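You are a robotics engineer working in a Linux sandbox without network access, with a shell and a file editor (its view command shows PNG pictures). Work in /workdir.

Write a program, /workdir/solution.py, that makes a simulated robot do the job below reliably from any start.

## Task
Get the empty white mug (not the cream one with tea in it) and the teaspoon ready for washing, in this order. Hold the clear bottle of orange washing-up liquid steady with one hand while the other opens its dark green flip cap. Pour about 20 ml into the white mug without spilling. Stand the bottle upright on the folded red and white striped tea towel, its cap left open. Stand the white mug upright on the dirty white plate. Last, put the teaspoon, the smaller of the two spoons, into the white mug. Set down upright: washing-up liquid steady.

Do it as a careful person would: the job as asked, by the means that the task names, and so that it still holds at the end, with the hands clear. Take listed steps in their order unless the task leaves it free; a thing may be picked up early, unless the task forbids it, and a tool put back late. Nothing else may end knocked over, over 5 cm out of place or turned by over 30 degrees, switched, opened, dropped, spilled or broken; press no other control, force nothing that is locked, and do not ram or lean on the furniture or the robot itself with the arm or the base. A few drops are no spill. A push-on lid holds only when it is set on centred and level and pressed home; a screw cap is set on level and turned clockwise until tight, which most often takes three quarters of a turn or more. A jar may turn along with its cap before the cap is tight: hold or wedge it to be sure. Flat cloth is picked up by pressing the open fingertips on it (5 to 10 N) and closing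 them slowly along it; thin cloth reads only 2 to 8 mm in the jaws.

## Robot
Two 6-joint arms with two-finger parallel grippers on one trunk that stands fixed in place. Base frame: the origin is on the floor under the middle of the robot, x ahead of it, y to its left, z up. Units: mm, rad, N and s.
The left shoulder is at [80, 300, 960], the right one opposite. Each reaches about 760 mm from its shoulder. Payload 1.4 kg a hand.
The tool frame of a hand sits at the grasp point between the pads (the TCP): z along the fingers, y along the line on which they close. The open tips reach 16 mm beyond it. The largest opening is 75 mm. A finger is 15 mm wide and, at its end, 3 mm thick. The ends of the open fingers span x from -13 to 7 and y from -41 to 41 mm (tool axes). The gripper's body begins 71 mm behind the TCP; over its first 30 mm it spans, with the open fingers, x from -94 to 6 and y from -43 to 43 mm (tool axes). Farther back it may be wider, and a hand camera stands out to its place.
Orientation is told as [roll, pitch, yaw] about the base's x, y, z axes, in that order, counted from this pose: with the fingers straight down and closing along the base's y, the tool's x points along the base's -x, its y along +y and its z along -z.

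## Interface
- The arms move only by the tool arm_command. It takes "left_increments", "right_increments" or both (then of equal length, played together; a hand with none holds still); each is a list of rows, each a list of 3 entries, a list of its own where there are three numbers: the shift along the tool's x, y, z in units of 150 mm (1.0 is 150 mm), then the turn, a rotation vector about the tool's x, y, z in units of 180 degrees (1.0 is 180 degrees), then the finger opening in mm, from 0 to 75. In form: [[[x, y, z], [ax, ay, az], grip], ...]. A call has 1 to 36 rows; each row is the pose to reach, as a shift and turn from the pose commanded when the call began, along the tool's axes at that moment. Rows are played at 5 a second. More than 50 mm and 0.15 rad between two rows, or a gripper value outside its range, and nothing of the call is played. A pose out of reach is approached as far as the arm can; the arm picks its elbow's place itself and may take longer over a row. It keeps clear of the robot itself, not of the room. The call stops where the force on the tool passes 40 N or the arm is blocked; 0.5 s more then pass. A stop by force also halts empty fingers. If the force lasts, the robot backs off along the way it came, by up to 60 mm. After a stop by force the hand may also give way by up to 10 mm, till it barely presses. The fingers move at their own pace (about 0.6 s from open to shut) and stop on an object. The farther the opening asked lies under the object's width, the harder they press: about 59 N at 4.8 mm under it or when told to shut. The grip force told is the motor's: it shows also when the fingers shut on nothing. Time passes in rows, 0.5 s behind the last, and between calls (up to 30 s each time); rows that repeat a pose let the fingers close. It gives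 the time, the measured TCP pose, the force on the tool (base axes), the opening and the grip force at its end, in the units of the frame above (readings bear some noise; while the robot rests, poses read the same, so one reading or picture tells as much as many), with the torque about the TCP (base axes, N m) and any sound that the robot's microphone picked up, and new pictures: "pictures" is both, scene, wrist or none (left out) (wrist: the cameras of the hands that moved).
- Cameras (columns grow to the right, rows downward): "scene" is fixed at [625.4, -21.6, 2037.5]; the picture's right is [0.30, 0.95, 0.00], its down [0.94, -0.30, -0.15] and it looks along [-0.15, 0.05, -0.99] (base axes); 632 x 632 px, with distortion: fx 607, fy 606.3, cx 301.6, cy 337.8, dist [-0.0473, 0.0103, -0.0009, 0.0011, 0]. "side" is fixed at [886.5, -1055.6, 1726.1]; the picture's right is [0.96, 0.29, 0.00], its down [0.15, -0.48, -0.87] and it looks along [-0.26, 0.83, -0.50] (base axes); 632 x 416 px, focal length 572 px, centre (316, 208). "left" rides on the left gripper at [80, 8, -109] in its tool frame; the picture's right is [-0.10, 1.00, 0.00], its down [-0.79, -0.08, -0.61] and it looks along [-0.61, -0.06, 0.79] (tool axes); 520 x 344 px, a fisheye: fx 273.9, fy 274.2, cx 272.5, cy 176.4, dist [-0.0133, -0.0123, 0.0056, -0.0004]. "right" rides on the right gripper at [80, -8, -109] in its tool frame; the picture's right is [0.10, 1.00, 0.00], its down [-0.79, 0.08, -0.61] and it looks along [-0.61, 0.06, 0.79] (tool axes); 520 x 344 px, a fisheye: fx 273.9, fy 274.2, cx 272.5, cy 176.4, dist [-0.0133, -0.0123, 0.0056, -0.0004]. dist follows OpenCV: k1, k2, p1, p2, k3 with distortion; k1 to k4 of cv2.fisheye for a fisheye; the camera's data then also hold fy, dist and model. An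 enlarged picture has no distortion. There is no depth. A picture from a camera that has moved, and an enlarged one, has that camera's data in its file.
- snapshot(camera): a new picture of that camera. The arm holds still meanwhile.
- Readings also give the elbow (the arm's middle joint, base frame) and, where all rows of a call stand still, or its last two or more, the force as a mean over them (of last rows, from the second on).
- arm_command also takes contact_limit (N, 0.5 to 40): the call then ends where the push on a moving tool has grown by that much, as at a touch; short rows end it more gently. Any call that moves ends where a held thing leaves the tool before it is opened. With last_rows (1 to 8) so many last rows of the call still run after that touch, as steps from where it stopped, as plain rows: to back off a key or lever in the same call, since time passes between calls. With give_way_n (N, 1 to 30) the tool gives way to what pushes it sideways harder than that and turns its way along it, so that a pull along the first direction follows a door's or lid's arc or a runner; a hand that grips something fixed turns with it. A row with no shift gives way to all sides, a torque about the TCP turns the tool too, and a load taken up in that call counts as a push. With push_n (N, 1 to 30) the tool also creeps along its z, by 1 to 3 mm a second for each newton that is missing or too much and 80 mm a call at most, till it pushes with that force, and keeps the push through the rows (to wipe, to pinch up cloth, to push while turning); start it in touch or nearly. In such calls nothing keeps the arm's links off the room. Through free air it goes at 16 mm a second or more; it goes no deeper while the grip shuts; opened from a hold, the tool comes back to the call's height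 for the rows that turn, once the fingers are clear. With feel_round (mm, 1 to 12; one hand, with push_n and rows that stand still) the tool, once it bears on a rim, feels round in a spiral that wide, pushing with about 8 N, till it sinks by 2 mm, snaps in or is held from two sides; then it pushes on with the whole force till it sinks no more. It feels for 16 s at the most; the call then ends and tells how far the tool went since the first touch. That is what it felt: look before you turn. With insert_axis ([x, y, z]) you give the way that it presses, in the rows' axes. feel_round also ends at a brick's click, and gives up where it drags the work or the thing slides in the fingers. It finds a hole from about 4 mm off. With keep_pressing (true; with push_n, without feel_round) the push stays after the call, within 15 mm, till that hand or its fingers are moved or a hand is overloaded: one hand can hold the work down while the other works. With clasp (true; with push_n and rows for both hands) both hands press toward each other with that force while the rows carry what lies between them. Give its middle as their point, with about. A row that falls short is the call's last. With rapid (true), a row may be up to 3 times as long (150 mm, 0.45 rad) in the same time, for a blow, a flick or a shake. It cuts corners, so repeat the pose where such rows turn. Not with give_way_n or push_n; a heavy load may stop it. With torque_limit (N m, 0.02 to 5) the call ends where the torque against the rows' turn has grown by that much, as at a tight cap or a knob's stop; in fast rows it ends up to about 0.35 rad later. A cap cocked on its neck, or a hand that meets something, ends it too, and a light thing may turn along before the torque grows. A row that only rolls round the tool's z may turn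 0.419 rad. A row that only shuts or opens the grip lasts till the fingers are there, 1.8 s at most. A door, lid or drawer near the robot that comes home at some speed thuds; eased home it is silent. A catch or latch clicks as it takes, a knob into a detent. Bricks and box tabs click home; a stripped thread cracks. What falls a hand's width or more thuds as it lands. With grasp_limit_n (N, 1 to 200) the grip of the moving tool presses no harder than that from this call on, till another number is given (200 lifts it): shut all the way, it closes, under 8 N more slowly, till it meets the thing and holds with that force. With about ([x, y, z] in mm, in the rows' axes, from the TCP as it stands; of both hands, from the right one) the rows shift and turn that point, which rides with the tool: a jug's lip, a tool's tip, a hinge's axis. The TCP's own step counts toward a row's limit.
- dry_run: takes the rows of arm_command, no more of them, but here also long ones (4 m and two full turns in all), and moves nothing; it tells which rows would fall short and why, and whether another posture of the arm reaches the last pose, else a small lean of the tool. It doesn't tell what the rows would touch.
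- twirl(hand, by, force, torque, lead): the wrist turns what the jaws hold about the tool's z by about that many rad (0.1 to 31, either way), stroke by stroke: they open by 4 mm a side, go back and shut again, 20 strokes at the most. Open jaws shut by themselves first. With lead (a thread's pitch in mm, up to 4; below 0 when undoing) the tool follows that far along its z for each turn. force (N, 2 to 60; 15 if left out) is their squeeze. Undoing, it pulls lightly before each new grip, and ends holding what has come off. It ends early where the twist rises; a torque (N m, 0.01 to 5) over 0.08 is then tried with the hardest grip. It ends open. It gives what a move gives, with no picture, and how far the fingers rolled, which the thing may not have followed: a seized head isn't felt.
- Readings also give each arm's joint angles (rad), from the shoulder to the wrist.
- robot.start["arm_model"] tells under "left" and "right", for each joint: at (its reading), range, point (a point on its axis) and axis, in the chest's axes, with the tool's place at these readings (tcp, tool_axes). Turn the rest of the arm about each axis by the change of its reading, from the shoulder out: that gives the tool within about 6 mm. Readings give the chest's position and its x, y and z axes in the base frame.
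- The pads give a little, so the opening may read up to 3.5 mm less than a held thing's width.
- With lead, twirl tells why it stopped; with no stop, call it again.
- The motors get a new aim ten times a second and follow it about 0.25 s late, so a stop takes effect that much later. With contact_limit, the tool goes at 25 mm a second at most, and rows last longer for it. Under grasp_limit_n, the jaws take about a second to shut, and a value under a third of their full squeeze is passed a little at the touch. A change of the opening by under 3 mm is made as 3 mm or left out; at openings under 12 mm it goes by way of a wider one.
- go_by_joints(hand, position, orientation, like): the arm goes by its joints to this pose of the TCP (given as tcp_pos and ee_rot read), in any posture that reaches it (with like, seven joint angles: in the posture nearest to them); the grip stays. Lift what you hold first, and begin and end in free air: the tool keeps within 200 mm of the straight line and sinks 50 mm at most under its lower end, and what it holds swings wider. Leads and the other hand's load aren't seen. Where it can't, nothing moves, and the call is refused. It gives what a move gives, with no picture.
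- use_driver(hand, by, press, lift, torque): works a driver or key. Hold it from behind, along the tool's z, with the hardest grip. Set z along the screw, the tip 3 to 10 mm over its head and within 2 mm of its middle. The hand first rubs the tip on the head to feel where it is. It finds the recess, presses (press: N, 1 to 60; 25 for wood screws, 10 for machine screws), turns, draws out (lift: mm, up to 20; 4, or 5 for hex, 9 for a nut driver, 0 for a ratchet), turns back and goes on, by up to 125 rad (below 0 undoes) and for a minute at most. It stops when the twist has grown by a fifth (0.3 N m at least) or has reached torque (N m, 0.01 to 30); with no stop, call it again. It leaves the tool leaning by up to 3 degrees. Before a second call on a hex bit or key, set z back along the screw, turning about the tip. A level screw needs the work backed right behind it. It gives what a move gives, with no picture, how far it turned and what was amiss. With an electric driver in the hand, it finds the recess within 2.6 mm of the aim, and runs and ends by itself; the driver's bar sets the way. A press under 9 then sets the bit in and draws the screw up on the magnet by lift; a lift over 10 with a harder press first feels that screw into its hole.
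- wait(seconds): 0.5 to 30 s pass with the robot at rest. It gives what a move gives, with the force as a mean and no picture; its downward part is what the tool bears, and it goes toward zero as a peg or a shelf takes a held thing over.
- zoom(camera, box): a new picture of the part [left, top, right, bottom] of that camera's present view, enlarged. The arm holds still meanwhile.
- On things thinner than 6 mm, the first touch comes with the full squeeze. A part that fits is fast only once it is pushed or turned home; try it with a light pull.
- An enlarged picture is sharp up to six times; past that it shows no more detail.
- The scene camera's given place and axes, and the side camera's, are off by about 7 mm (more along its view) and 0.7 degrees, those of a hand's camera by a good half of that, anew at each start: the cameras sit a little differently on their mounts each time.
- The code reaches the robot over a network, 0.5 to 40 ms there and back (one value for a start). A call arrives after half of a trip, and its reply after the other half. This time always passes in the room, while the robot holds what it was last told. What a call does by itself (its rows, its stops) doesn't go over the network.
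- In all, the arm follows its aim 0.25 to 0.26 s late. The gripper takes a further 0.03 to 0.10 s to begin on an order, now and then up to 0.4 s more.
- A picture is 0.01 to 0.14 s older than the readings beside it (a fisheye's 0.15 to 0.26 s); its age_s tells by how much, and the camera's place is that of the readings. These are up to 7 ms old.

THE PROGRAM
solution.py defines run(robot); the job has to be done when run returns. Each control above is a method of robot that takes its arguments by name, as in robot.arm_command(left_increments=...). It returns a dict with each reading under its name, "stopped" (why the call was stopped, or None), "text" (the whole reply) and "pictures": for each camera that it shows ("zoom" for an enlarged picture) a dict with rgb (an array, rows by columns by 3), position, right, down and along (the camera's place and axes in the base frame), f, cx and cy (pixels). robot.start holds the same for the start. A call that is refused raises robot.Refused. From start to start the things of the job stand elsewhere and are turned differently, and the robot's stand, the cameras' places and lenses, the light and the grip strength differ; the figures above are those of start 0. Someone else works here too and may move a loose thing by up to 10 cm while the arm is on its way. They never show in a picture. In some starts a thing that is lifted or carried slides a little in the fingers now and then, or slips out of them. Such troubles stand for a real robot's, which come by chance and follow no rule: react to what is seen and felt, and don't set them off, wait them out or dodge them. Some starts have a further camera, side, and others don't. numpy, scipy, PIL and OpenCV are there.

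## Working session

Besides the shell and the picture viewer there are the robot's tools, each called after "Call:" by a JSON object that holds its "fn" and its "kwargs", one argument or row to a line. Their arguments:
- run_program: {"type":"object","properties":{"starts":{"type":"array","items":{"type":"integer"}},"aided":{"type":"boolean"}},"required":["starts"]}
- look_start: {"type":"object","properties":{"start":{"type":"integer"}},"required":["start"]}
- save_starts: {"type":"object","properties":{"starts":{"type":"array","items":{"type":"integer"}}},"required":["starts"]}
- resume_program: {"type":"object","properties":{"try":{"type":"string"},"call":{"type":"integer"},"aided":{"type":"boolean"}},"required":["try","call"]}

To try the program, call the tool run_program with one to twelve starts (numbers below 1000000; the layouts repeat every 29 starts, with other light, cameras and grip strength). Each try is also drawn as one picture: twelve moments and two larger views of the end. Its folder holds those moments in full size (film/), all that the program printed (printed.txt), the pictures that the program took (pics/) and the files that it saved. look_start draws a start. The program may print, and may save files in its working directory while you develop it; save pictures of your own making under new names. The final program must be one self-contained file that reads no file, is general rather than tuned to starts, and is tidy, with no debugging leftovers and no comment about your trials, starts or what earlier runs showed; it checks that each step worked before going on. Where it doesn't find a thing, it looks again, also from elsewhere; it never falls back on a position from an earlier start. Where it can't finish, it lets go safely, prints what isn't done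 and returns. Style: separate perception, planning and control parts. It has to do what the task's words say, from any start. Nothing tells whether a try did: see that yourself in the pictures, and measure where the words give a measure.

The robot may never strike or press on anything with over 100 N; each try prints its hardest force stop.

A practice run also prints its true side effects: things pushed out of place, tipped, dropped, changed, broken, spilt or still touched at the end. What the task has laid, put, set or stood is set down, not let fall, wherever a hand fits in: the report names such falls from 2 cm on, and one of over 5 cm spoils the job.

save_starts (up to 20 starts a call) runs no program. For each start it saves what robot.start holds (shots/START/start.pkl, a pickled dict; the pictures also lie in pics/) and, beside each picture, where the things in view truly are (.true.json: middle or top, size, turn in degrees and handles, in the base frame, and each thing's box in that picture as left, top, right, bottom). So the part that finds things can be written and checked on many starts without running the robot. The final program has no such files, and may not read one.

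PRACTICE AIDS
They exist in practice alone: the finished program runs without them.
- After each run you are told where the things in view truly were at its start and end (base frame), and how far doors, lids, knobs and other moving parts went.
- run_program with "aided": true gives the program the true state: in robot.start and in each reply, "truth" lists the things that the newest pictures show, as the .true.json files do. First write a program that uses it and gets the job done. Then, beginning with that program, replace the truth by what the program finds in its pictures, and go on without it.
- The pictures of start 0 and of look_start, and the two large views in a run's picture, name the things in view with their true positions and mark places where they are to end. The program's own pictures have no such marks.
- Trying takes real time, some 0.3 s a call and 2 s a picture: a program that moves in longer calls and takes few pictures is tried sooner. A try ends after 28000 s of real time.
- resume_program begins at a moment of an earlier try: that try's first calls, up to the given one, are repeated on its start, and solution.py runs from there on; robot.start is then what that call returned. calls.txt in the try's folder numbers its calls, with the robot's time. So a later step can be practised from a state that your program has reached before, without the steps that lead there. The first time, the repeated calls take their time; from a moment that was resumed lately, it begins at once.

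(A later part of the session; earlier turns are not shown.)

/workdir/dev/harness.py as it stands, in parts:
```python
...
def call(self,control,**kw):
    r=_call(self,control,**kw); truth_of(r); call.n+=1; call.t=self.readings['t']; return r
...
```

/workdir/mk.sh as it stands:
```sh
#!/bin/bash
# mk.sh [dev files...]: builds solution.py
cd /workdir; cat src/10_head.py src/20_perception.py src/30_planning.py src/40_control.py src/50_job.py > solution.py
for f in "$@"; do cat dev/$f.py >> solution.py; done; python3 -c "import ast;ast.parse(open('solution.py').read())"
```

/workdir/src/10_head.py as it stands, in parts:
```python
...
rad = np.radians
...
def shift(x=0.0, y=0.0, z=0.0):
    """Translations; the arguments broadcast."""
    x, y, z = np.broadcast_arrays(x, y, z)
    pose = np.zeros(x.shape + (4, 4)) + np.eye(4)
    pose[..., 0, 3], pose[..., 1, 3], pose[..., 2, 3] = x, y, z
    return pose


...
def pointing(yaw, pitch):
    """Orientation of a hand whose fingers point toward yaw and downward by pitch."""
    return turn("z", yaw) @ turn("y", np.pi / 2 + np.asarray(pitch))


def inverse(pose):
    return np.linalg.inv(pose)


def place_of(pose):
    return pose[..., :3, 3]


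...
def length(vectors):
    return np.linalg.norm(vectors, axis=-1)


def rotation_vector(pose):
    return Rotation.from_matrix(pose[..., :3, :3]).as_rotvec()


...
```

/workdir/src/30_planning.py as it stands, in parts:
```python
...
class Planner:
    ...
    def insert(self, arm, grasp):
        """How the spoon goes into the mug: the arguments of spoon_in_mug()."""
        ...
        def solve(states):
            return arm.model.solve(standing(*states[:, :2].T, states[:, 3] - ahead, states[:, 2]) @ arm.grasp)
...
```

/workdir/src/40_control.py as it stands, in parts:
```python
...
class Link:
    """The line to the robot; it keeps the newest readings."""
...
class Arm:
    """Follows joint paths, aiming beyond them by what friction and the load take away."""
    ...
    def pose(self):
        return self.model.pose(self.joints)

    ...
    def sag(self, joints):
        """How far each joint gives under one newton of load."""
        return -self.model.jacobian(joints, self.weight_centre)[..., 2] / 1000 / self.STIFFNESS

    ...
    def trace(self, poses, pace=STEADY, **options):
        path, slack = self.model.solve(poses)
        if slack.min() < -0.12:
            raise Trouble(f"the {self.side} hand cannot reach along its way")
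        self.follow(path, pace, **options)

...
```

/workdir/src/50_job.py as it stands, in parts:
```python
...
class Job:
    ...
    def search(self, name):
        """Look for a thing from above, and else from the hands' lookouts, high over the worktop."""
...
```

```bash
cd /workdir && head -22 runs/040_start9/printed.txt | cut -c1-260; python3 - <<'EOF'
import re,glob
import numpy as np
# biggest true lags that were not stopped, in runs before any stop
rows=[]
for f in sorted(glob.glob('runs/03*/trace.txt')):
    for l in open(f):
        m=re.search(r'lag \[([^\]]*)\] \[([^\]]*)\]',l)
        lag=np.array(m.group(1).split(),float); j=np.array(m.group(2).split(),float)
        st='stopped' in l
        rows.append((np.linalg.norm(lag),np.abs(j).max(),st,f[5:-10],l.split()[0],l.split()[3],l.split()[4][:30]))
        if st: break
rows.sort(reverse=True)
for r in rows[:25]: print(*r)
EOF
```

```text
model vs reading [ 0.5 -0.5 -0.2]
1 z 1076.1 lag [1.6 1.8 2.5] [-0.   0.3 -0.7  0.   0.   0.3] F [-3.2 -4.7 -0.9] None [([501.0, 96.0, 1007.0], 1)]
2 z 1076.8 lag [1.4 1.6 7.1] [-0.   0.1 -0.9 -0.2  0.   0.3] F [-2.5 -3.8 -2.4] None [([501.0, 96.0, 1007.0], 1)]
3 z 1077.1 lag [ 1.   1.2 12.2] [-0.  -0.3 -0.9 -0.5  0.   0.3] F [-0.7 -1.8 -2.6] None [([501.0, 96.0, 1007.0], 1)]
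4 z 1077.4 lag [ 0.6  0.8 17.4] [-0.  -0.7 -1.  -0.9  0.   0.3] F [-0.1 -0.5 -1.6] None [([502.0, 97.0, 1007.0], 1)]
5 z 1077.9 lag [ 0.1  0.2 22.3] [-0.  -1.  -1.  -1.3 -0.   0.3] F [ 0.2  1.7 -2.9] None [([502.0, 97.0, 1007.0], 1)]
6 z 1079.0 lag [-0.1  0.1 26.7] [-0.  -1.2 -1.2 -1.4 -0.   0.3] F [ 1.2 -0.1 -4.3] None [([502.0, 97.0, 1007.0], 1)]
7 z 1079.2 lag [-0.1 -0.7 31.9] [-0.1 -1.6 -1.4 -1.5 -0.   0.3] F [ 1.9  0.4 -4.9] None [([502.0, 97.0, 1007.0], 1)]
8 z 1080.0 lag [ 0.1 -0.7 36.5] [-0.1 -1.7 -1.5 -2.3 -0.   0. ] F [ 2.7  4.5 -4.7] None [([501.0, 96.0, 1008.0], 2)]
9 z 1079.5 lag [-0.  -0.7 42.4] [-0.  -1.9 -1.8 -2.6 -0.   0. ] F [-0.6 -1.8 -5.5] None [([500.0, 96.0, 1008.0], 2)]
10 z 1078.1 lag [-0.8 -1.  49.3] [ 0.  -2.3 -1.8 -3.5 -0.  -0.3] F [-1.3 -1.8 -0.2] stopped in row 1 (right hand): the arm was blocked; the commanded pose is now the measured one [([500.0, 96.0, 1008.0], 2)]
t: 51.9
left_tcp_pos: [323.2, 300.2, 1174.8]
left_ee_rot: [0.007, -1.188, -0.01]
left_force: [-0.8, 0.9, 0.1]
left_wrist_torque: [0.0, -0.02, 0.0]
left_opening: 75.0
left_gripper_force: 0.0
left_joint angles: [-0.005, -0.703, 0.0, 1.908, 0.747, 1.566, -0.005]
left_elbow: [-91.1, 298.9, 1160.9]
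right_tcp_pos: [469.3, 95.4, 1077.5]
right_ee_rot: [2.707, -1.517, -2.316]
85.25895847358211 9.3 True 039_start9 32 13 glide<lift<lift<carry
65.03599003628683 4.4 False 038_start1 33 13 glide<lift<lift<carry
61.64389669707781 4.2 False 039_start5 31 13 glide<lift<lift<carry
58.875122080552835 3.9 False 039_start0 72 18 pour<pour<run<run
57.81297432237854 4.8 False 031_start7 68 6 glide<lift<lift<carry
56.50221234606659 5.0 False 031_start7 145 4 glide<touch_down<set_down
55.55564777770123 3.9 False 039_start0 31 13 glide<lift<lift<carry
53.85359783709905 4.8 False 038_start0 73 15 beat<beat<pour<pour<run<run
52.191378598385384 4.7 False 038_start1 160 15 beat<beat<pour<pour<run<run
51.437437727787334 4.8 False 031_start7 146 3 touch_down<set_down<stand
51.42645233729427 4.2 False 039_start2 33 13 glide<lift<lift<carry
51.10489213372826 4.9 False 039_start5 127 18 pour<pour<run<run
50.7675092948236 4.6 False 038_start4 102 15 beat<beat<pour<pour<run<run
49.77690227404675 4.4 False 038_start0 32 13 glide<lift<lift<carry
48.41425409938689 4.7 False 039_start0 71 15 beat<beat<pour<pour<run<run
47.433110798259904 5.1 False 038_start8 31 12 glide<lift<lift<carry
47.128865889176666 5.1 False 038_start1 34 3 glide<settle<lift<lift
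47.09278076308512 4.2 False 031_start7 147 3 touch_down<set_down<stand
47.05964300757072 4.9 False 039_start3 31 13 glide<lift<lift<carry
46.94017469076995 2.8 False 039_start5 114 12 glide<lift<lift<carry
46.93527458106536 2.9 False 039_start5 126 15 beat<beat<pour<pour<run<run
46.64868701260519 3.0 False 031_start7 100 6 glide<lift<lift<carry
46.04324054625174 3.6 False 031_start7 31 5 glide<lift<lift<carry
45.75259555478793 4.0 False 038_start1 66 13 glide<lift<lift<carry
44.3009029253355 4.3 False 038_start9 85 13 glide<lift<lift<carry
```

```bash
cd /workdir && cat > dev/b1.py <<'EOF'

np.set_printoptions(precision=1,suppress=True,linewidth=200)
def run(robot):
    link=Link(robot); arm=Arm(link,'right'); arm.aim=arm.joints+rad([-0.1,.7,-.5,0,-.1,.2]); arm.opening=0.
    q0=arm.joints; p0=arm.pose; arm.weight_centre=np.array([79.,0,4])
    def show(tag,r=None):
        R=link.readings; print(tag,'t %.1f'%R['t'],'z %.1f'%arm.pose[2,3],'lag',place_of(arm.nominal.pose(arm.aim)-arm.pose),np.degrees(arm.aim-arm.joints),(R['stopped'] or '')[:50])
    def send(aims,**o):
        rows=[[(place_of(m)/150).tolist(),(rotation_vector(m)/np.pi).tolist(),0.] for m in inverse(arm.nominal.pose(arm.aim))@arm.nominal.pose(aims)]
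        r=link.call('arm_command',right_increments=rows,**o); arm.aim=aims[-1]; return r
    def gbj(goal):
        P=arm.nominal.pose(goal); e=Rotation.from_matrix(P[:3,:3]@np.diag([-1,1,-1])).as_euler('xyz')
        r=link.call('go_by_joints',hand='right',position=place_of(P).tolist(),orientation=e.tolist(),like=np.insert(goal,2,0).tolist()); arm.aim=goal; show('  gbj')
    def up(z):
        g=arm.model.solve(shift(z=z)@p0)[0]; return g-2.9*arm.sag(g)
    gbj(up(100))
    def test(tag,n,dz,**o):
        gbj(up(100)); link.call('wait',seconds=1)
        r=send(np.array([up(100+dz*(k+1)) for k in range(n)]),**o); show(tag)
    test('still rapid 10',10,0,rapid=True)
    test('creep .3 rapid 10',10,.3,rapid=True)
    test('creep 1 rapid 10',10,1,rapid=True)
    test('still 1',1,0)
    test('still 2',2,0)
    test('still 10',10,0)
    test('creep 1',10,1)
    test('creep 2',10,2)
    test('creep -2',10,-2)
    test('creep 4',6,4)
    test('still contact',5,0,contact_limit=40)
    test('creep contact',10,1,contact_limit=40)
    gbj(up(100))
    for z in (102,104,106,104,102,90): gbj(up(z))
EOF
./mk.sh b1
```

```text
(no output)
```

Call:
{"fn": "resume_program", "kwargs": {
  "try": "039_start9",
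  "call": 31
}}

```text
start 9: the program ran to its end; ended at 109 s after 44 calls; force stops 0; side effects: washing up liquid is still touched; picture: runs/041_start9/film.png
truly, at the start (base frame, mm): washing-up liquid bottle middle [500.0, 98.0, 1007.0], turned 26.0 degrees; flip lid middle [501.0, 97.0, 1118.0], turned to -0.0 degrees (shut 0.0, open 150.0); mug middle [531.0, 391.0, 947.0], turned 112.0 degrees; folded tea towel middle [770.0, 70.0, 908.0], turned -90.0 degrees; side plate middle [580.0, -70.0, 910.0], turned -90.0 degrees; teaspoon middle [502.0, -249.0, 907.0], turned 150.0 degrees; cutlery drawer middle [659.0, 200.0, 754.0], slid to 0.0 (shut 0.0, open 400.0); tumbler middle [650.0, -520.0, 946.0], turned -90.0 degrees; food cupboard door middle [474.0, -301.0, 503.0], turned to 0.0 degrees (shut 0.0, open 100.0); utensil drawer middle [658.0, 200.0, 600.0], slid to 0.0 (shut 0.0, open 400.0); mug middle [790.0, -320.0, 947.0], turned -125.0 degrees; spoon middle [805.0, 385.0, 909.0], turned -16.0 degrees
truly, at the end (base frame, mm): washing-up liquid bottle middle [501.0, 98.0, 1091.0], turned 28.0 degrees; flip lid middle [502.0, 97.0, 1202.0], turned to -0.0 degrees (shut 0.0, open 150.0); mug middle [531.0, 391.0, 947.0], turned 112.0 degrees; folded tea towel middle [770.0, 70.0, 908.0], turned -90.0 degrees; side plate middle [580.0, -70.0, 910.0], turned -90.0 degrees; teaspoon middle [502.0, -249.0, 907.0], turned 150.0 degrees; cutlery drawer middle [659.0, 200.0, 754.0], slid to 0.0 (shut 0.0, open 400.0)
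truly, parts that move: flip lid turns from 0 (shut) to 150 (open) degrees: -0 at the start, -0 to -0 on the way, -0 at the end; cutlery drawer slides from 0 (shut) to 400 (open) mm: 0 at the start, 0 to 0 on the way, 0 at the end; food cupboard door turns from 0 (shut) to 100 (open) degrees: 0 at the start, 0 to 0 on the way, 0 at the end; utensil drawer slides from 0 (shut) to 400 (open) mm: 0 at the start, 0 to 0 on the way, 0 at the end
6.7 -6.8 81.8] [ 0.2 -3.  -2.6 -8.3  0.1 -0.2] stopped in row 10 (right hand): the arm was blocke
  gbj t 61.7 z 1176.9 lag [-6.6 -8.1 52. ] [ 0.1 -2.6 -0.9 -5.2  0.1  0.2] 
still 1 t 64.5 z 1147.3 lag [-6.9 -7.5 81.6] [ 0.2 -3.4 -1.4 -9.7  0.3 -0.2] stopped in row 1 (right hand): the arm was blocked
  gbj t 65.3 z 1175.0 lag [-6.5 -7.9 53.9] [ 0.1 -2.6 -1.2 -5.1  0.1  0.2] 
still 2 t 68.2 z 1145.5 lag [-6.5 -6.9 83.4] [ 0.2 -3.3 -1.8 -9.6  0.3 -0.2] stopped in row 2 (right hand): the arm was blocked
  gbj t 69.0 z 1169.3 lag [-6.5 -7.9 59.6] [ 0.1 -2.7 -1.6 -5.4  0.1  0.2] 
still 10 t 73.6 z 1141.9 lag [-5.5 -8.  87. ] [ 0.1 -3.4 -2.1 -9.8  0.4 -0.2] stopped in row 10 (right hand): the arm was blocke
  gbj t 74.4 z 1168.8 lag [-6.8 -7.  60.1] [ 0.2 -2.6 -1.7 -5.5  0.3  0.2] 
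creep 1 t 79.0 z 1158.6 lag [-5.6 -6.3 80.4] [ 0.2 -2.7 -2.5 -8.8  0.4 -0.2] stopped in row 10 (right hand): the arm was blocke
  gbj t 79.8 z 1177.9 lag [-6.2 -8.  51. ] [ 0.1 -2.5 -0.8 -5.5  0.3  0.2] 
creep 2 t 84.4 z 1167.9 lag [-7.  -8.1 81. ] [ 0.2 -3.1 -2.1 -9.   0.4 -0.2] stopped in row 10 (right hand): the arm was blocke
  gbj t 85.2 z 1175.0 lag [-6.7 -8.6 53.9] [ 0.1 -2.7 -0.9 -5.4  0.3  0.2] 
creep -2 t 89.8 z 1134.4 lag [-3.5 -5.3 74.5] [  0.1  -2.7  -1.2 -10.2   0.4  -0.1] stopped in row 10 (right hand): the arm was blocke
  gbj t 90.5 z 1168.9 lag [-5.  -7.4 60. ] [ 0.  -2.4 -2.2 -4.9  0.3  0.2] 
creep 4 t 94.3 z 1171.9 lag [-6.6 -7.8 80.9] [ 0.2 -2.8 -3.  -7.9  0.4 -0.2] stopped in row 6 (right hand): the arm was blocked
  gbj t 95.1 z 1176.1 lag [-6.  -8.2 52.8] [ 0.1 -2.5 -0.9 -5.7  0.4  0.2] 
still contact t 98.7 z 1146.6 lag [-6.3 -7.4 82.3] [  0.2  -3.3  -1.4 -10.2   0.4  -0.2] stopped in row 5 (right hand): the arm was blocked
  gbj t 99.5 z 1170.1 lag [-7.  -7.9 58.8] [ 0.2 -2.7 -1.3 -5.7  0.4  0.2] 
creep contact t 104.1 z 1157.1 lag [-5.2 -8.  81.9] [ 0.1 -2.9 -2.7 -8.4  0.4 -0.4] stopped in row 10 (right hand): the arm was blocke
  gbj t 104.9 z 1178.7 lag [-7.5 -7.2 50.2] [ 0.2 -2.6 -0.5 -5.5  0.  -0. ] 
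  gbj t 105.6 z 1177.4 lag [-6.8 -8.1 53.5] [ 0.1 -2.7 -1.3 -4.6  0.  -0. ] 
  gbj t 106.4 z 1178.3 lag [-6.9 -8.2 54.6] [ 0.1 -2.7 -1.6 -4.2  0.  -0. ] 
  gbj t 107.1 z 1177.9 lag [-7.  -8.3 57. ] [ 0.1 -2.7 -2.  -3.8  0.  -0. ] 
  gbj t 107.9 z 1178.3 lag [-6.5 -8.7 54.6] [ 0.  -2.7 -1.6 -4.2  0.  -0. ] 
  gbj t 108.6 z 1178.3 lag [-6.8 -8.1 52.6] [ 0.1 -2.7 -1.2 -4.6  0.  -0. ] 
  gbj t 109.4 z 1170.2 lag [-6.  -7.  48.7] [ 0.1 -2.4 -0.7 -5.1  0.  -0. ]
```

```bash
cd /workdir && head -9 runs/041_start9/printed.txt | cut -c1-200; python3 - <<'EOF'
import re,glob
import numpy as np
rows=[]
for f in sorted(glob.glob('runs/03*/trace.txt')):
    for l in open(f):
        m=re.search(r'lag \[([^\]]*)\] \[([^\]]*)\]',l)
        lag=np.array(m.group(1).split(),float); j=np.array(m.group(2).split(),float)
        st='stopped' in l
        if st: break
        rows.append((np.abs(j).max(),round(np.linalg.norm(lag)),j,f[5:-10],l.split()[0],l.split()[2],l.split()[3],l.split()[4][:30]))
rows.sort(key=lambda r:-r[0])
for r in rows[:22]: print(*r)
EOF
grep -l "blocked" runs/*/printed.txt; grep -h "sight right plate\|sight left plate" runs/03*_start9/printed.txt
```

```text
  gbj t 44.9 z 1188.7 lag [-5.5 -4.4 40.2] [ 0.2 -1.7 -0.9 -4.3  0.   0.1] 
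  gbj t 45.6 z 1188.7 lag [-5.5 -4.4 40.2] [ 0.2 -1.7 -0.9 -4.3  0.   0.1] 
still rapid 10 t 50.2 z 1160.5 lag [-5.4 -4.9 68.4] [ 0.2 -2.4 -1.6 -8.5  0.1 -0.1] stopped in row 10 (right hand): the arm was blocke
  gbj t 51.0 z 1173.3 lag [-5.9 -6.7 55.6] [ 0.1 -2.4 -1.4 -5.5  0.   0.2] 
creep .3 rapid 10 t 55.5 z 1149.2 lag [-5.9 -5.7 82.8] [ 0.2 -3.  -2.4 -9.2  0.1 -0.2] stopped in row 10 (right hand): the arm was blocke
  gbj t 56.3 z 1171.3 lag [-7.1 -6.9 57.6] [ 0.2 -2.6 -1.6 -5.2  0.1  0.2] 
creep 1 rapid 10 t 60.9 z 1157.1 lag [-6.7 -6.8 81.8] [ 0.2 -3.  -2.6 -8.3  0.1 -0.2] stopped in row 10 (right hand): the arm was blocke
  gbj t 61.7 z 1176.9 lag [-6.6 -8.1 52. ] [ 0.1 -2.6 -0.9 -5.2  0.1  0.2] 
still 1 t 64.5 z 1147.3 lag [-6.9 -7.5 81.6] [ 0.2 -3.4 -1.4 -9.7  0.3 -0.2] stopped in row 1 (right hand): the arm was blocked
12.9 9 [ -0.3   7.3 -12.9   9.2  -0.4  -0.2] 035_start17 159 r 12 go<look_at<grip<jobrun
11.4 5 [ -0.1   6.8 -11.4   8.1  -0.3   0.2] 037_start17 348 r 8 glide<withdraw<let_go<jobrun
11.0 7 [ -0.3   6.5 -11.    8.1  -0.5  -0.1] 035_start17 181 r 12 go<look_at<grip<jobrun
10.0 5 [ -0.1   6.2 -10.    7.3  -0.5   0.2] 037_start17 325 r 1 glide<settle<grip
10.0 6 [  0.    6.2 -10.    7.2  -0.1  -0.2] 037_start17 327 r 1 glide<settle<grip
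9.9 6 [-0.2  6.2 -9.9  7.2  0.1  0.5] 037_start17 326 r 1 glide<settle<grip
9.7 9 [ 0.1  4.6 -9.7  7.1 -0.1 -0.1] 037_start17 337 r 16 glide<lift<lift<jobrun
9.6 5 [-0.3  4.7 -9.6  7.7 -1.1 -0.2] 035_start17 154 r 8 glide<withdraw<clear_hands<job
9.6 5 [ 0.1  6.  -9.6  7.1 -0.   0.1] 037_start17 324 r 3 glide<settle<grip
9.1 5 [-0.1  5.5 -9.1  6.7 -0.3  0.6] 037_start17 339 r 8 carry<set_down<jobrun<run
9.0 6 [ 0.1  5.8 -9.   6.8  0.2  0.1] 037_start17 321 r 5 go<grip<jobrun<run
8.4 21 [-7.7  6.2 -8.4  5.  -8.3 -1.4] 035_start17 180 r 3 fingers<grip<jobrun<run<<modul
8.3 20 [-7.5  6.2 -8.3  5.1 -8.2 -1.3] 035_start17 176 r 13 go<withdraw<clear_hands<jobrun
8.2 19 [-6.4  5.9 -8.2  5.1 -7.1 -1. ] 035_start17 155 r 14 go<withdraw<clear_hands<jobrun
8.2 21 [-6.4  5.9 -8.2  4.8 -7.  -1. ] 035_start17 158 r 3 fingers<grip<jobrun<run<<modul
8.0 7 [-0.   5.3 -8.   6.   0.2  0.2] 037_start17 318 r 10 go<look_at<grip<jobrun
7.9 5 [-0.   4.7 -7.9  5.8 -0.4  0.3] 037_start17 346 r 1 glide<bear_down<set_down
7.8 4 [-0.1  4.7 -7.8  6.2 -0.4  0.3] 037_start17 347 r 3 fingers<release<let_go<jobrun<
7.7 14 [-0.1  2.7 -7.7  6.7 -0.2 -0.3] 035_start17 190 r 1 glide<settle<grip
7.6 5 [-0.1  3.9 -7.6  5.8 -0.5  0.1] 037_start17 341 r 3 touch_down<set_down<jobrun
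7.4 4 [-0.4  3.7 -7.4  5.8 -0.9  0.4] 037_start17 340 r 4 glide<touch_down<set_down
7.3 6 [ 0.3  5.  -7.3  5.5  0.2  0.2] 037_start17 296 r 11 go<look_at<grip<jobrun
runs/030_start7/printed.txt
runs/032_start7/printed.txt
runs/034_start7/printed.txt
runs/039_start9/printed.txt
runs/040_start9/printed.txt
runs/041_start9/printed.txt
[16 24s] sight right plate 0.86 [ 2.7 22.4 29.2] [ 1.5 -6.8 -0.1] sd [17.5 18.7 16.6] chi 13
[16 24s] sight right plate 0.85 [ 0.  22.6 28.7] [ 0.8 -6.8  6.7] sd [17.4 18.8 16.6] chi 14
```

```bash
cd /workdir && cat > dev/b2.py <<'EOF'

np.set_printoptions(precision=1,suppress=True,linewidth=200)
def run(robot):
    link=Link(robot); side='right' if link.readings['right_opening']<50 else 'left'; arm=Arm(link,side); arm.opening=0.
    p0=arm.pose; arm.weight_centre=np.array([79.,0,4])
    def gbj(goal):
        P=arm.nominal.pose(goal); e=Rotation.from_matrix(P[:3,:3]@np.diag([-1,1,-1])).as_euler('xyz')
        r=link.call('go_by_joints',hand=side,position=place_of(P).tolist(),orientation=e.tolist(),like=np.insert(goal,2,0).tolist()); arm.aim=goal
    g=arm.model.solve(shift(z=170)@p0)[0]; gbj(g); rs=np.random.default_rng(0); n=0
    while n<26:
        P=shift(rs.uniform(300,650),-arm.model.sign*rs.uniform(50,500),rs.uniform(1230,1330))@pointing(rs.uniform(-1.6,1.6),rs.uniform(-.2,.9))
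        g,sl=arm.model.solve(P)
        if sl<.1: continue
        try: gbj(g)
        except Trouble as t: print(t); continue
        link.call('wait',seconds=1); n+=1
        e=np.degrees(arm.aim-arm.joints); lag=place_of(arm.nominal.pose(arm.aim)-arm.pose); rot=np.degrees(length(rotation_vector(inverse(arm.pose)@arm.nominal.pose(arm.aim)))); F=np.array(link.readings[side+'_force'])
        r=link.call('arm_command',**{side+'_increments':[[[0,0,0],[0,0,0],0.]]})
        print('B' if r['stopped'] else '.','%.0f'%length(lag),'%.1f'%rot,e,F)
EOF
./mk.sh b2
```

```text
(no output)
```

Call:
{"fn": "resume_program", "kwargs": {
  "try": "039_start9",
  "call": 31
}}

```text
start 9: the program ran to its end; ended at 137 s after 81 calls; force stops 0; side effects: washing up liquid is still touched; picture: runs/042_start9/film.png
truly, at the start (base frame, mm): washing-up liquid bottle middle [500.0, 98.0, 1007.0], turned 26.0 degrees; flip lid middle [501.0, 97.0, 1118.0], turned to -0.0 degrees (shut 0.0, open 150.0); mug middle [531.0, 391.0, 947.0], turned 112.0 degrees; folded tea towel middle [770.0, 70.0, 908.0], turned -90.0 degrees; side plate middle [580.0, -70.0, 910.0], turned -90.0 degrees; teaspoon middle [502.0, -249.0, 907.0], turned 150.0 degrees; cutlery drawer middle [659.0, 200.0, 754.0], slid to 0.0 (shut 0.0, open 400.0); tumbler middle [650.0, -520.0, 946.0], turned -90.0 degrees; food cupboard door middle [474.0, -301.0, 503.0], turned to 0.0 degrees (shut 0.0, open 100.0); utensil drawer middle [658.0, 200.0, 600.0], slid to 0.0 (shut 0.0, open 400.0); mug middle [790.0, -320.0, 947.0], turned -125.0 degrees; spoon middle [805.0, 385.0, 909.0], turned -16.0 degrees
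truly, at the end (base frame, mm): washing-up liquid bottle middle [442.0, -224.0, 1155.0], turned -10.0 degrees; flip lid middle [487.0, -230.0, 1256.0], turned to -0.0 degrees (shut 0.0, open 150.0); mug middle [531.0, 391.0, 947.0], turned 112.0 degrees; folded tea towel middle [770.0, 70.0, 908.0], turned -90.0 degrees; side plate middle [580.0, -70.0, 910.0], turned -90.0 degrees; teaspoon middle [502.0, -249.0, 907.0], turned 150.0 degrees; mug middle [790.0, -320.0, 947.0], turned -125.0 degrees; tumbler middle [650.0, -520.0, 946.0], turned -90.0 degrees
truly, parts that move: flip lid turns from 0 (shut) to 150 (open) degrees: -0 at the start, -0 to -0 on the way, -0 at the end; cutlery drawer slides from 0 (shut) to 400 (open) mm: 0 at the start, 0 to 0 on the way, 0 at the end; food cupboard door turns from 0 (shut) to 100 (open) degrees: 0 at the start, 0 to 0 on the way, 0 at the end; utensil drawer slides from 0 (shut) to 400 (open) mm: 0 at the start, 0 to 0 on the way, 0 at the end; kettle switch turns from 0 (shut) to 14 (open) degrees: 0 at the start, 0 to 0 on the way, 0 at the end; kettle lid turns from 0 (shut) to 82 (open) degrees: -0 at the start, -0 to -0 on the way, -0 at the end
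. 21 5.0 [ 0.2 -1.  -0.4 -3.5  0.7  0.3] [-0.9 -0.3 -3.4]
. 15 3.7 [-0.2 -0.4 -1.  -2.4  0.2 -0.5] [-2.1 -0.6 -7.4]
. 35 6.9 [ 0.1 -1.7 -0.6 -4.6  0.4 -0.1] [ 2.5  1.9 -1.2]
. 25 5.0 [ 0.3 -0.4 -1.9 -3.2  0.7 -0.6] [-3.5 -2.9 -7.6]
. 25 5.3 [-0.2 -0.5 -0.7 -4.1 -0.2  0. ] [-0.2  0.  -2.8]
. 15 4.0 [ 0.1 -0.1 -1.5 -1.8  1.4  0.5] [-2.  -1.1 -5.4]
. 26 5.5 [-0.2 -0.7 -0.7 -4.  -0.  -0.2] [-3.1  0.7 -7.2]
. 29 6.9 [-0.  -0.7 -0.8 -5.3 -0.7 -0.2] [ 0.5 -0.8 -1.6]
. 19 4.6 [-0.1 -0.4 -0.6 -4.  -0.4  0.6] [-0.3  1.1 -2.2]
. 25 4.7 [ 0.2 -0.7 -1.4 -2.7 -0.7  0.3] [-3.8  0.  -6.7]
. 22 4.5 [-0.3 -0.6 -1.2 -3.5 -0.4  0.9] [-4.8  1.8 -6.9]
B 38 7.7 [ 0.4 -1.5 -0.8 -5.5  0.1 -0.4] [ 2.8 -1.1 -2.1]
. 35 6.1 [ 0.  -0.5 -1.7 -4.  -0.2  0.2] [-2.9 -2.2 -5.3]
. 14 4.0 [ 0.3 -0.7  0.5 -3.9  1.7 -0.4] [-0.7 -1.9 -3.6]
go_by_joints was refused: it found no way there; nothing moved
. 30 6.6 [-0.  -1.2 -0.7 -4.7  0.6 -0.1] [ 1.1  0.3 -0.4]
. 42 6.9 [-0.  -1.7 -2.4 -3.2  0.7 -0.6] [-3.  -1.1 -7.4]
. 22 5.2 [-0.3 -0.5 -0.2 -4.5 -0.2 -0.1] [ 0.6 -0.7  1.1]
. 33 5.1 [-0.2 -1.1 -2.2 -2.5  1.4 -1.1] [-3.6 -1.2 -8.7]
. 39 6.7 [ 0.3 -1.9 -1.2 -3.4  0.5  0.2] [ 0.6 -0.7 -4.4]
. 14 3.7 [ 0.  -0.6  0.4 -3.3  0.4 -0.3] [0.7 0.5 0.4]
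go_by_joints was refused: it found no way there; nothing moved
. 28 5.2 [ 0.  -1.1 -1.  -3.3 -1.2  0.7] [ 0.9 -0.4 -3. ]
. 42 7.2 [ 0.1 -1.3 -1.6 -4.3  0.4  0.3] [-4.5 -0.6 -8.2]
. 29 6.1 [ 0.3 -2.  -0.4 -3.9 -0.1 -0.3] [ 5.1 -1.1 -1. ]
. 18 4.1 [-0.1 -0.7 -0.7 -3.   0.6 -0.4] [ 0.2  0.8 -1.1]
. 19 4.1 [-0.1 -0.6 -1.1 -2.4 -0.2  0.1] [-1.7  2.2 -9.2]
. 16 3.8 [ 0.2 -0.8 -0.4 -2.6  1.  -0.4] [ 0.5  0.6 -4.1]
```

Call:
{"fn": "resume_program", "kwargs": {
  "try": "038_start1",
  "call": 32
}}

```text
start 1: the program ran to its end; ended at 136 s after 81 calls; force stops 0; side effects: washing up liquid is still touched; picture: runs/043_start1/film.png
truly, at the start (base frame, mm): washing-up liquid bottle middle [552.0, 100.0, 1007.0], turned 33.0 degrees; flip lid middle [553.0, 99.0, 1118.0], turned to -0.0 degrees (shut 0.0, open 150.0); mug middle [584.0, 368.0, 947.0], turned 82.0 degrees; folded tea towel middle [723.0, -13.0, 908.0], turned -165.0 degrees; side plate middle [500.0, -108.0, 910.0], turned 88.0 degrees; teaspoon middle [582.0, -306.0, 907.0], turned -173.0 degrees; cutlery drawer middle [609.0, 150.0, 754.0], slid to 0.0 (shut 0.0, open 400.0); tumbler middle [600.0, -570.0, 946.0], turned -90.0 degrees; food cupboard door middle [424.0, -351.0, 503.0], turned to 0.0 degrees (shut 0.0, open 100.0); utensil drawer middle [608.0, 150.0, 600.0], slid to 0.0 (shut 0.0, open 400.0)
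truly, at the end (base frame, mm): washing-up liquid bottle middle [418.0, -215.0, 1215.0], turned -12.0 degrees; flip lid middle [471.0, -222.0, 1313.0], turned to -0.0 degrees (shut 0.0, open 150.0); mug middle [584.0, 368.0, 947.0], turned 82.0 degrees; folded tea towel middle [723.0, -13.0, 908.0], turned -165.0 degrees; side plate middle [500.0, -108.0, 910.0], turned 88.0 degrees; teaspoon middle [582.0, -306.0, 907.0], turned -173.0 degrees
truly, parts that move: flip lid turns from 0 (shut) to 150 (open) degrees: -0 at the start, -0 to -0 on the way, -0 at the end; cutlery drawer slides from 0 (shut) to 400 (open) mm: 0 at the start, 0 to 0 on the way, 0 at the end; food cupboard door turns from 0 (shut) to 100 (open) degrees: 0 at the start, 0 to 0 on the way, 0 at the end; utensil drawer slides from 0 (shut) to 400 (open) mm: 0 at the start, 0 to 0 on the way, 0 at the end; kettle lid turns from 0 (shut) to 82 (open) degrees: -0 at the start, -0 to -0 on the way, -0 at the end; kettle switch turns from 0 (shut) to 14 (open) degrees: 0 at the start, 0 to 0 on the way, 0 at the end
. 18 4.4 [-0.1 -0.9 -0.2 -3.2 -0.4  0.2] [ 1.1 -0.5 -0.7]
. 17 4.3 [ 0.  -0.7 -0.8 -2.6  0.9  0. ] [ 1.4  0.9 -0.9]
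. 32 6.4 [-0.1 -1.4 -0.6 -4.4 -0.  -0.3] [1.7 2.  0.7]
. 21 4.3 [ 0.2 -0.5 -1.1 -3.1 -0.  -0.5] [-1.2 -2.  -3.8]
. 19 4.2 [-0.2 -0.5 -0.2 -3.6 -0.4  0.1] [ 0.1  1.  -0.9]
. 16 4.4 [-0.1  0.  -1.8 -2.1  0.9  0.5] [-3.2 -1.7 -7.3]
. 29 5.8 [-0.5 -0.6 -1.3 -3.8 -0.3 -0.6] [-3.5  1.4 -8.1]
. 21 4.9 [ 0.1 -0.3 -0.8 -3.8  0.4 -0.2] [-0.2 -1.3 -2. ]
. 20 5.0 [-0.2 -0.4 -0.7 -4.3 -0.4  0.4] [-0.2  0.1 -0.5]
. 29 5.8 [ 0.2 -0.6 -1.8 -3.4 -0.2 -0.1] [-3.4 -0.2 -7.4]
. 18 4.4 [-0.2 -0.6 -0.8 -3.  -0.1 -0. ] [ 2.4  0.6 -1.1]
. 35 7.2 [ 0.4 -1.5 -0.5 -5.5  0.2 -0.4] [ 2.8 -0.4 -0.6]
. 39 6.9 [-0.1 -0.8 -1.7 -4.4 -0.4  0.1] [-3.3 -0.2 -6.9]
. 19 4.3 [ 0.2 -0.8 -1.1 -2.1  1.7 -0. ] [ 1.3  1.6 -0.7]
go_by_joints was refused: it found no way there; nothing moved
. 20 4.8 [ 0.1 -0.7 -0.3 -3.9 -0.4 -0.2] [ 1.4  0.2 -0.6]
. 37 6.5 [-0.  -1.7 -1.5 -3.9  0.  -0.7] [-1.1 -0.2 -5. ]
. 23 5.2 [-0.1 -0.7 -0.6 -3.7 -0.4 -0.5] [ 0.5  0.5 -1. ]
. 20 4.3 [-0.2 -1.1  0.  -3.8  0.3 -0.7] [2.7 1.  0.8]
. 32 5.5 [ 0.2 -1.8 -0.7 -3.  -0.3  0.1] [ 4.7 -0.3  0.1]
. 18 4.4 [-0.  -0.9 -0.2 -3.2  0.3 -0.5] [-1.4 -1.7 -7. ]
go_by_joints was refused: it found no way there; nothing moved
. 27 5.8 [-0.2 -1.6  0.2 -4.5 -1.1  0.4] [ 2.7 -1.2  1.7]
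. 42 7.5 [ 0.1 -1.3 -1.1 -5.1  0.7 -0.1] [ 0.6 -0.6 -2. ]
. 25 5.1 [ 0.2 -1.8 -0.2 -3.5 -0.5 -0.5] [ 4.3 -1.1 -0.8]
. 15 3.8 [ 0.2 -0.5 -0.6 -2.7  0.5 -0. ] [ 1.1 -1.1 -0.9]
. 18 4.4 [-0.3 -0.5 -0.7 -3.  -1.1 -0.4] [-0.7  0.5 -3.8]
. 15 3.7 [ 0.2 -0.5 -0.3 -2.7  1.4 -0. ] [-0.6 -0.3 -3.7]
```

```bash
cd /workdir && python3 - <<'EOF'
s=open('dev/b1.py').read()
i=s.index("    test('still rapid 10'")
s=s[:i]+'''    test('still give',3,0,give_way_n=30)
    test('creep give',5,1,give_way_n=30)
    test('move give',5,8,give_way_n=30)
    test('still torque',3,0,torque_limit=5)
    test('move 8',5,8)
    test('move -8',5,-8)
    test('move 20',5,20)
    test('move 30',2,30)
    gbj(up(100)); r=link.call('arm_command',left_increments=[[[0,0,0.01],[0,0,0],70]]*3); show('left only')
    gbj(up(100))
    for z in (60,100,101,104,130,100): gbj(up(z))
    link.call('wait',seconds=2); show('wait')
'''
open('dev/b1.py','w').write(s)
EOF
./mk.sh b1
```

```text
(no output)
```

Call:
{"fn": "resume_program", "kwargs": {
  "try": "039_start9",
  "call": 31
}}

```text
start 9: the program ran to its end; ended at 88 s after 35 calls; force stops 0; side effects: washing up liquid is still touched; picture: runs/044_start9/film.png
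truly, at the start (base frame, mm): washing-up liquid bottle middle [500.0, 98.0, 1007.0], turned 26.0 degrees; flip lid middle [501.0, 97.0, 1118.0], turned to -0.0 degrees (shut 0.0, open 150.0); mug middle [531.0, 391.0, 947.0], turned 112.0 degrees; folded tea towel middle [770.0, 70.0, 908.0], turned -90.0 degrees; side plate middle [580.0, -70.0, 910.0], turned -90.0 degrees; teaspoon middle [502.0, -249.0, 907.0], turned 150.0 degrees; cutlery drawer middle [659.0, 200.0, 754.0], slid to 0.0 (shut 0.0, open 400.0); tumbler middle [650.0, -520.0, 946.0], turned -90.0 degrees; food cupboard door middle [474.0, -301.0, 503.0], turned to 0.0 degrees (shut 0.0, open 100.0); utensil drawer middle [658.0, 200.0, 600.0], slid to 0.0 (shut 0.0, open 400.0); mug middle [790.0, -320.0, 947.0], turned -125.0 degrees; spoon middle [805.0, 385.0, 909.0], turned -16.0 degrees
truly, at the end (base frame, mm): washing-up liquid bottle middle [499.0, 97.0, 1103.0], turned 28.0 degrees; flip lid middle [501.0, 96.0, 1214.0], turned to -0.0 degrees (shut 0.0, open 150.0); mug middle [531.0, 391.0, 947.0], turned 112.0 degrees; folded tea towel middle [770.0, 70.0, 908.0], turned -90.0 degrees; side plate middle [580.0, -70.0, 910.0], turned -90.0 degrees; teaspoon middle [502.0, -249.0, 907.0], turned 150.0 degrees; cutlery drawer middle [659.0, 200.0, 754.0], slid to 0.0 (shut 0.0, open 400.0)
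truly, parts that move: flip lid turns from 0 (shut) to 150 (open) degrees: -0 at the start, -0 to -0 on the way, -0 at the end; cutlery drawer slides from 0 (shut) to 400 (open) mm: 0 at the start, 0 to 0 on the way, 0 at the end; food cupboard door turns from 0 (shut) to 100 (open) degrees: 0 at the start, 0 to 0 on the way, 0 at the end; utensil drawer slides from 0 (shut) to 400 (open) mm: 0 at the start, 0 to 0 on the way, 0 at the end
  gbj t 44.9 z 1188.7 lag [-5.5 -4.4 40.2] [ 0.2 -1.7 -0.9 -4.3  0.   0.1] 
  gbj t 45.6 z 1188.7 lag [-5.5 -4.4 40.2] [ 0.2 -1.7 -0.9 -4.3  0.   0.1] 
still give t 48.8 z 1159.5 lag [-5.3 -4.8 69.4] [ 0.2 -2.4 -1.7 -8.5  0.1 -0.1] stopped in row 3 (right hand): the arm was blocked
  gbj t 49.6 z 1173.3 lag [-5.9 -6.7 55.6] [ 0.1 -2.4 -1.4 -5.5  0.   0.2] 
creep give t 53.1 z 1151.4 lag [-6.5 -6.4 82.6] [ 0.2 -3.1 -2.4 -8.7  0.1 -0.2] stopped in row 5 (right hand): the arm was blocked
  gbj t 53.9 z 1171.8 lag [-7.6 -7.5 57.1] [ 0.2 -2.8 -1.2 -5.5  0.1  0.2] 
move give t 57.5 z 1189.5 lag [-8.3 -9.3 79.3] [ 0.2 -3.  -2.4 -8.1  0.3 -0.2] stopped in row 5 (right hand): the arm was blocked
  gbj t 58.3 z 1173.9 lag [-7.1 -8.2 55. ] [ 0.1 -2.8 -0.9 -5.4  0.   0.2] 
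still torque t 61.5 z 1145.6 lag [-6.9 -7.5 83.3] [ 0.2 -3.5 -1.6 -9.8  0.3 -0.2] stopped in row 3 (right hand): the arm was blocked
  gbj t 62.3 z 1169.0 lag [-6.7 -8.1 59.9] [ 0.1 -2.8 -1.4 -5.6  0.1  0.2] 
move 8 t 65.9 z 1192.5 lag [-8.4 -9.3 76.3] [ 0.2 -3.1 -1.5 -9.1  0.3 -0.1] stopped in row 5 (right hand): the arm was blocked
  gbj t 66.7 z 1172.0 lag [-7.3 -7.6 56.9] [ 0.2 -2.7 -1.  -5.8  0.3  0.2] 
move -8 t 70.3 z 1118.9 lag [-2.9 -1.7 69.7] [  0.2  -2.1  -1.1 -10.5   0.1  -0.1] stopped in row 5 (right hand): the arm was blocked
  gbj t 71.2 z 1176.8 lag [-6.1 -6.3 52.1] [ 0.2 -2.2 -1.7 -4.5  0.3 -0. ] 
move 20 t 74.2 z 1293.7 lag [-4.8 -4.7 33.9] [ 0.2 -0.6 -1.9 -3.6  0.3 -0. ] 
  gbj t 75.3 z 1169.5 lag [-7.9 -9.3 59.4] [ 0.1 -3.2 -0.9 -5.7  0.   0.1] 
move 30 t 77.8 z 1240.0 lag [-9.6 -7.2 48.6] [ 0.4 -1.9 -2.  -3.6  0.3 -0. ] 
  gbj t 78.7 z 1182.2 lag [-5.5 -6.3 46.8] [ 0.1 -2.1 -0.6 -5.6  0.   0.1] 
left only t 79.8 z 1182.2 lag [-5.5 -6.3 46.8] [ 0.1 -2.1 -0.6 -5.6  0.   0.1] 
  gbj t 80.6 z 1182.2 lag [-5.5 -6.3 46.8] [ 0.1 -2.1 -0.6 -5.6  0.   0.1] 
  gbj t 81.4 z 1155.5 lag [-1.4 -1.9 33.1] [ 0.  -0.8 -0.6 -5.3  0.   0.1] 
  gbj t 82.2 z 1175.9 lag [-5.2 -6.8 53. ] [ 0.  -2.2 -2.  -4.1  0.   0.1] 
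  gbj t 83.0 z 1176.2 lag [-5.7 -6.5 53.7] [ 0.1 -2.2 -2.1 -4.   0.   0.1] 
  gbj t 83.8 z 1180.4 lag [-6.  -6.9 52.5] [ 0.1 -2.3 -1.9 -4.   0.   0.1] 
  gbj t 84.6 z 1207.9 lag [-7.5 -7.7 50.9] [ 0.2 -2.2 -1.9 -3.9  0.1 -0. ] 
  gbj t 85.4 z 1183.2 lag [-5.2 -5.9 45.7] [ 0.1 -2.  -0.6 -5.6  0.   0.1] 
wait t 87.9 z 1183.7 lag [-5.3 -5.9 45.2] [ 0.1 -2.  -0.6 -5.5  0.   0.1]
```

```bash
cd /workdir && python3 - <<'EOF'
import re,glob
import numpy as np
rows=[]
for f in sorted(glob.glob('runs/03[0189]*/trace.txt')):
    pt=0
    for l in open(f):
        m=re.search(r'lag \[([^\]]*)\] \[([^\]]*)\]',l)
        lag=np.array(m.group(1).split(),float); j=np.array(m.group(2).split(),float)
        st='stopped' in l; w=l.split(); t=float(w[1]); dt=t-pt-0.2*int(w[3]); pt=t
        if st: break
        rows.append((round(abs(j[1:4].sum()),1),round(np.linalg.norm(lag)),j,f[5:-10],w[0],w[2],w[3],'extra %.1f'%dt,w[4][:30]))
rows.sort(key=lambda r:-r[0])
for r in rows[:30]: print(*r)
EOF
grep -h "blocked" runs/03[24]_start7/trace.txt | cut -c1-250 | head
```

```text
9.1 65 [ 0.2 -2.7 -2.  -4.4  0.1 -0.1] 038_start1 33 r 13 extra 0.5 glide<lift<lift<carry
8.7 58 [ 0.1 -2.1 -1.8 -4.8  0.3  0.2] 031_start7 68 r 6 extra 0.6 glide<lift<lift<carry
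8.7 62 [-0.1 -2.3 -2.2 -4.2 -0.3 -0.4] 039_start5 31 r 13 extra 0.6 glide<lift<lift<carry
8.6 47 [-0.1 -1.5 -2.  -5.1 -0.2  0.3] 038_start8 31 l 12 extra 0.6 glide<lift<lift<carry
8.5 43 [-0.3 -0.7 -1.7 -6.1  0.2 -1.7] 038_start4 101 l 2 extra 0.6 glide<settle<pour<pour
8.5 51 [-0.1 -2.6 -1.3 -4.6  0.2 -1.6] 038_start4 102 l 15 extra 0.7 beat<beat<pour<pour<run<run
8.3 47 [-0.2 -1.5 -1.9 -4.9  0.1 -0.2] 039_start3 31 l 13 extra 0.5 glide<lift<lift<carry
8.1 56 [ 0.2 -1.9 -2.3 -3.9 -0.3  0.1] 039_start0 31 r 13 extra 0.5 glide<lift<lift<carry
8.1 59 [-0.3 -2.5 -1.7 -3.9 -0.5  0.4] 039_start0 72 r 18 extra 0.5 pour<pour<run<run
8.0 57 [-0.1 -2.4 -0.6 -5.   0.2 -0.2] 031_start7 145 l 4 extra 0.6 glide<touch_down<set_down
8.0 52 [ 0.3 -2.7 -0.6 -4.7  0.6 -2. ] 038_start1 160 l 15 extra 0.5 beat<beat<pour<pour<run<run
8.0 44 [ 0.  -2.  -1.7 -4.3  0.   0.1] 038_start9 85 l 13 extra 1.0 glide<lift<lift<carry
8.0 51 [ 0.1 -2.5 -1.3 -4.2  0.2  0. ] 039_start2 33 r 13 extra 0.6 glide<lift<lift<carry
7.9 43 [ 0.1 -0.8 -0.6 -6.5 -0.9 -2.4] 038_start0 71 r 15 extra 0.6 pour<pour<run<run
7.9 39 [ 0.2 -0.8 -0.8 -6.3  0.3 -2.4] 038_start4 99 l 15 extra 0.6 pour<pour<run<run
7.8 50 [-0.1 -1.8 -1.6 -4.4 -0.1  0.1] 038_start0 32 r 13 extra 0.6 glide<lift<lift<carry
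7.8 54 [ 0.1 -2.4 -0.6 -4.8 -0.1 -1.7] 038_start0 73 r 15 extra 0.5 beat<beat<pour<pour<run<run
7.8 51 [ 0.2 -2.5 -0.4 -4.9  0.6 -0.4] 039_start5 127 r 18 extra 0.5 pour<pour<run<run
7.7 46 [-0.2 -2.  -1.7 -4.   0.1 -0.5] 038_start1 66 l 13 extra 0.6 glide<lift<lift<carry
7.7 41 [-0.1 -0.9 -0.8 -6.  -0.  -2.5] 038_start1 159 l 9 extra 0.5 glide<settle<pour<pour
7.7 37 [ 0.1 -0.6 -0.9 -6.2  0.  -2.2] 038_start4 100 l 9 extra 0.7 glide<settle<pour<pour
7.6 44 [-0.2 -0.9 -0.7 -6.  -0.7 -2.5] 038_start0 72 r 10 extra 0.5 glide<settle<pour<pour
7.6 47 [-0.1 -1.5 -1.  -5.1 -0.2 -0.3] 038_start1 34 r 3 extra 0.5 glide<settle<lift<lift
7.6 42 [-0.3 -2.2 -1.3 -4.1  0.1 -0.3] 038_start4 32 l 12 extra 0.6 glide<lift<lift<carry
7.4 51 [ 0.1 -2.3 -0.3 -4.8 -0.4  0.4] 031_start7 146 l 3 extra 0.5 touch_down<set_down<stand
7.4 44 [ 0.2 -2.5 -1.3 -3.6  0.1  0.4] 039_start0 62 r 14 extra 1.0 glide<lift<lift<carry
7.4 48 [ 0.1 -2.2 -0.5 -4.7 -0.1 -1.9] 039_start0 71 r 15 extra 0.6 beat<beat<pour<pour<run<run
7.4 40 [ 0.3 -1.8 -1.8 -3.8  0.7 -0.2] 039_start3 113 l 12 extra 0.9 glide<lift<lift<carry
7.3 33 [-0.3 -0.2 -0.7 -6.4 -0.5  2.4] 031_start7 135 l 15 extra 0.6 pour<run<run<<module>
7.3 38 [ 0.2 -0.8 -0.7 -5.8  0.1 -2.2] 038_start1 158 l 15 extra 0.6 pour<pour<run<rungrep: runs/03[24]_start7/trace.txt: No such file or directory
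```

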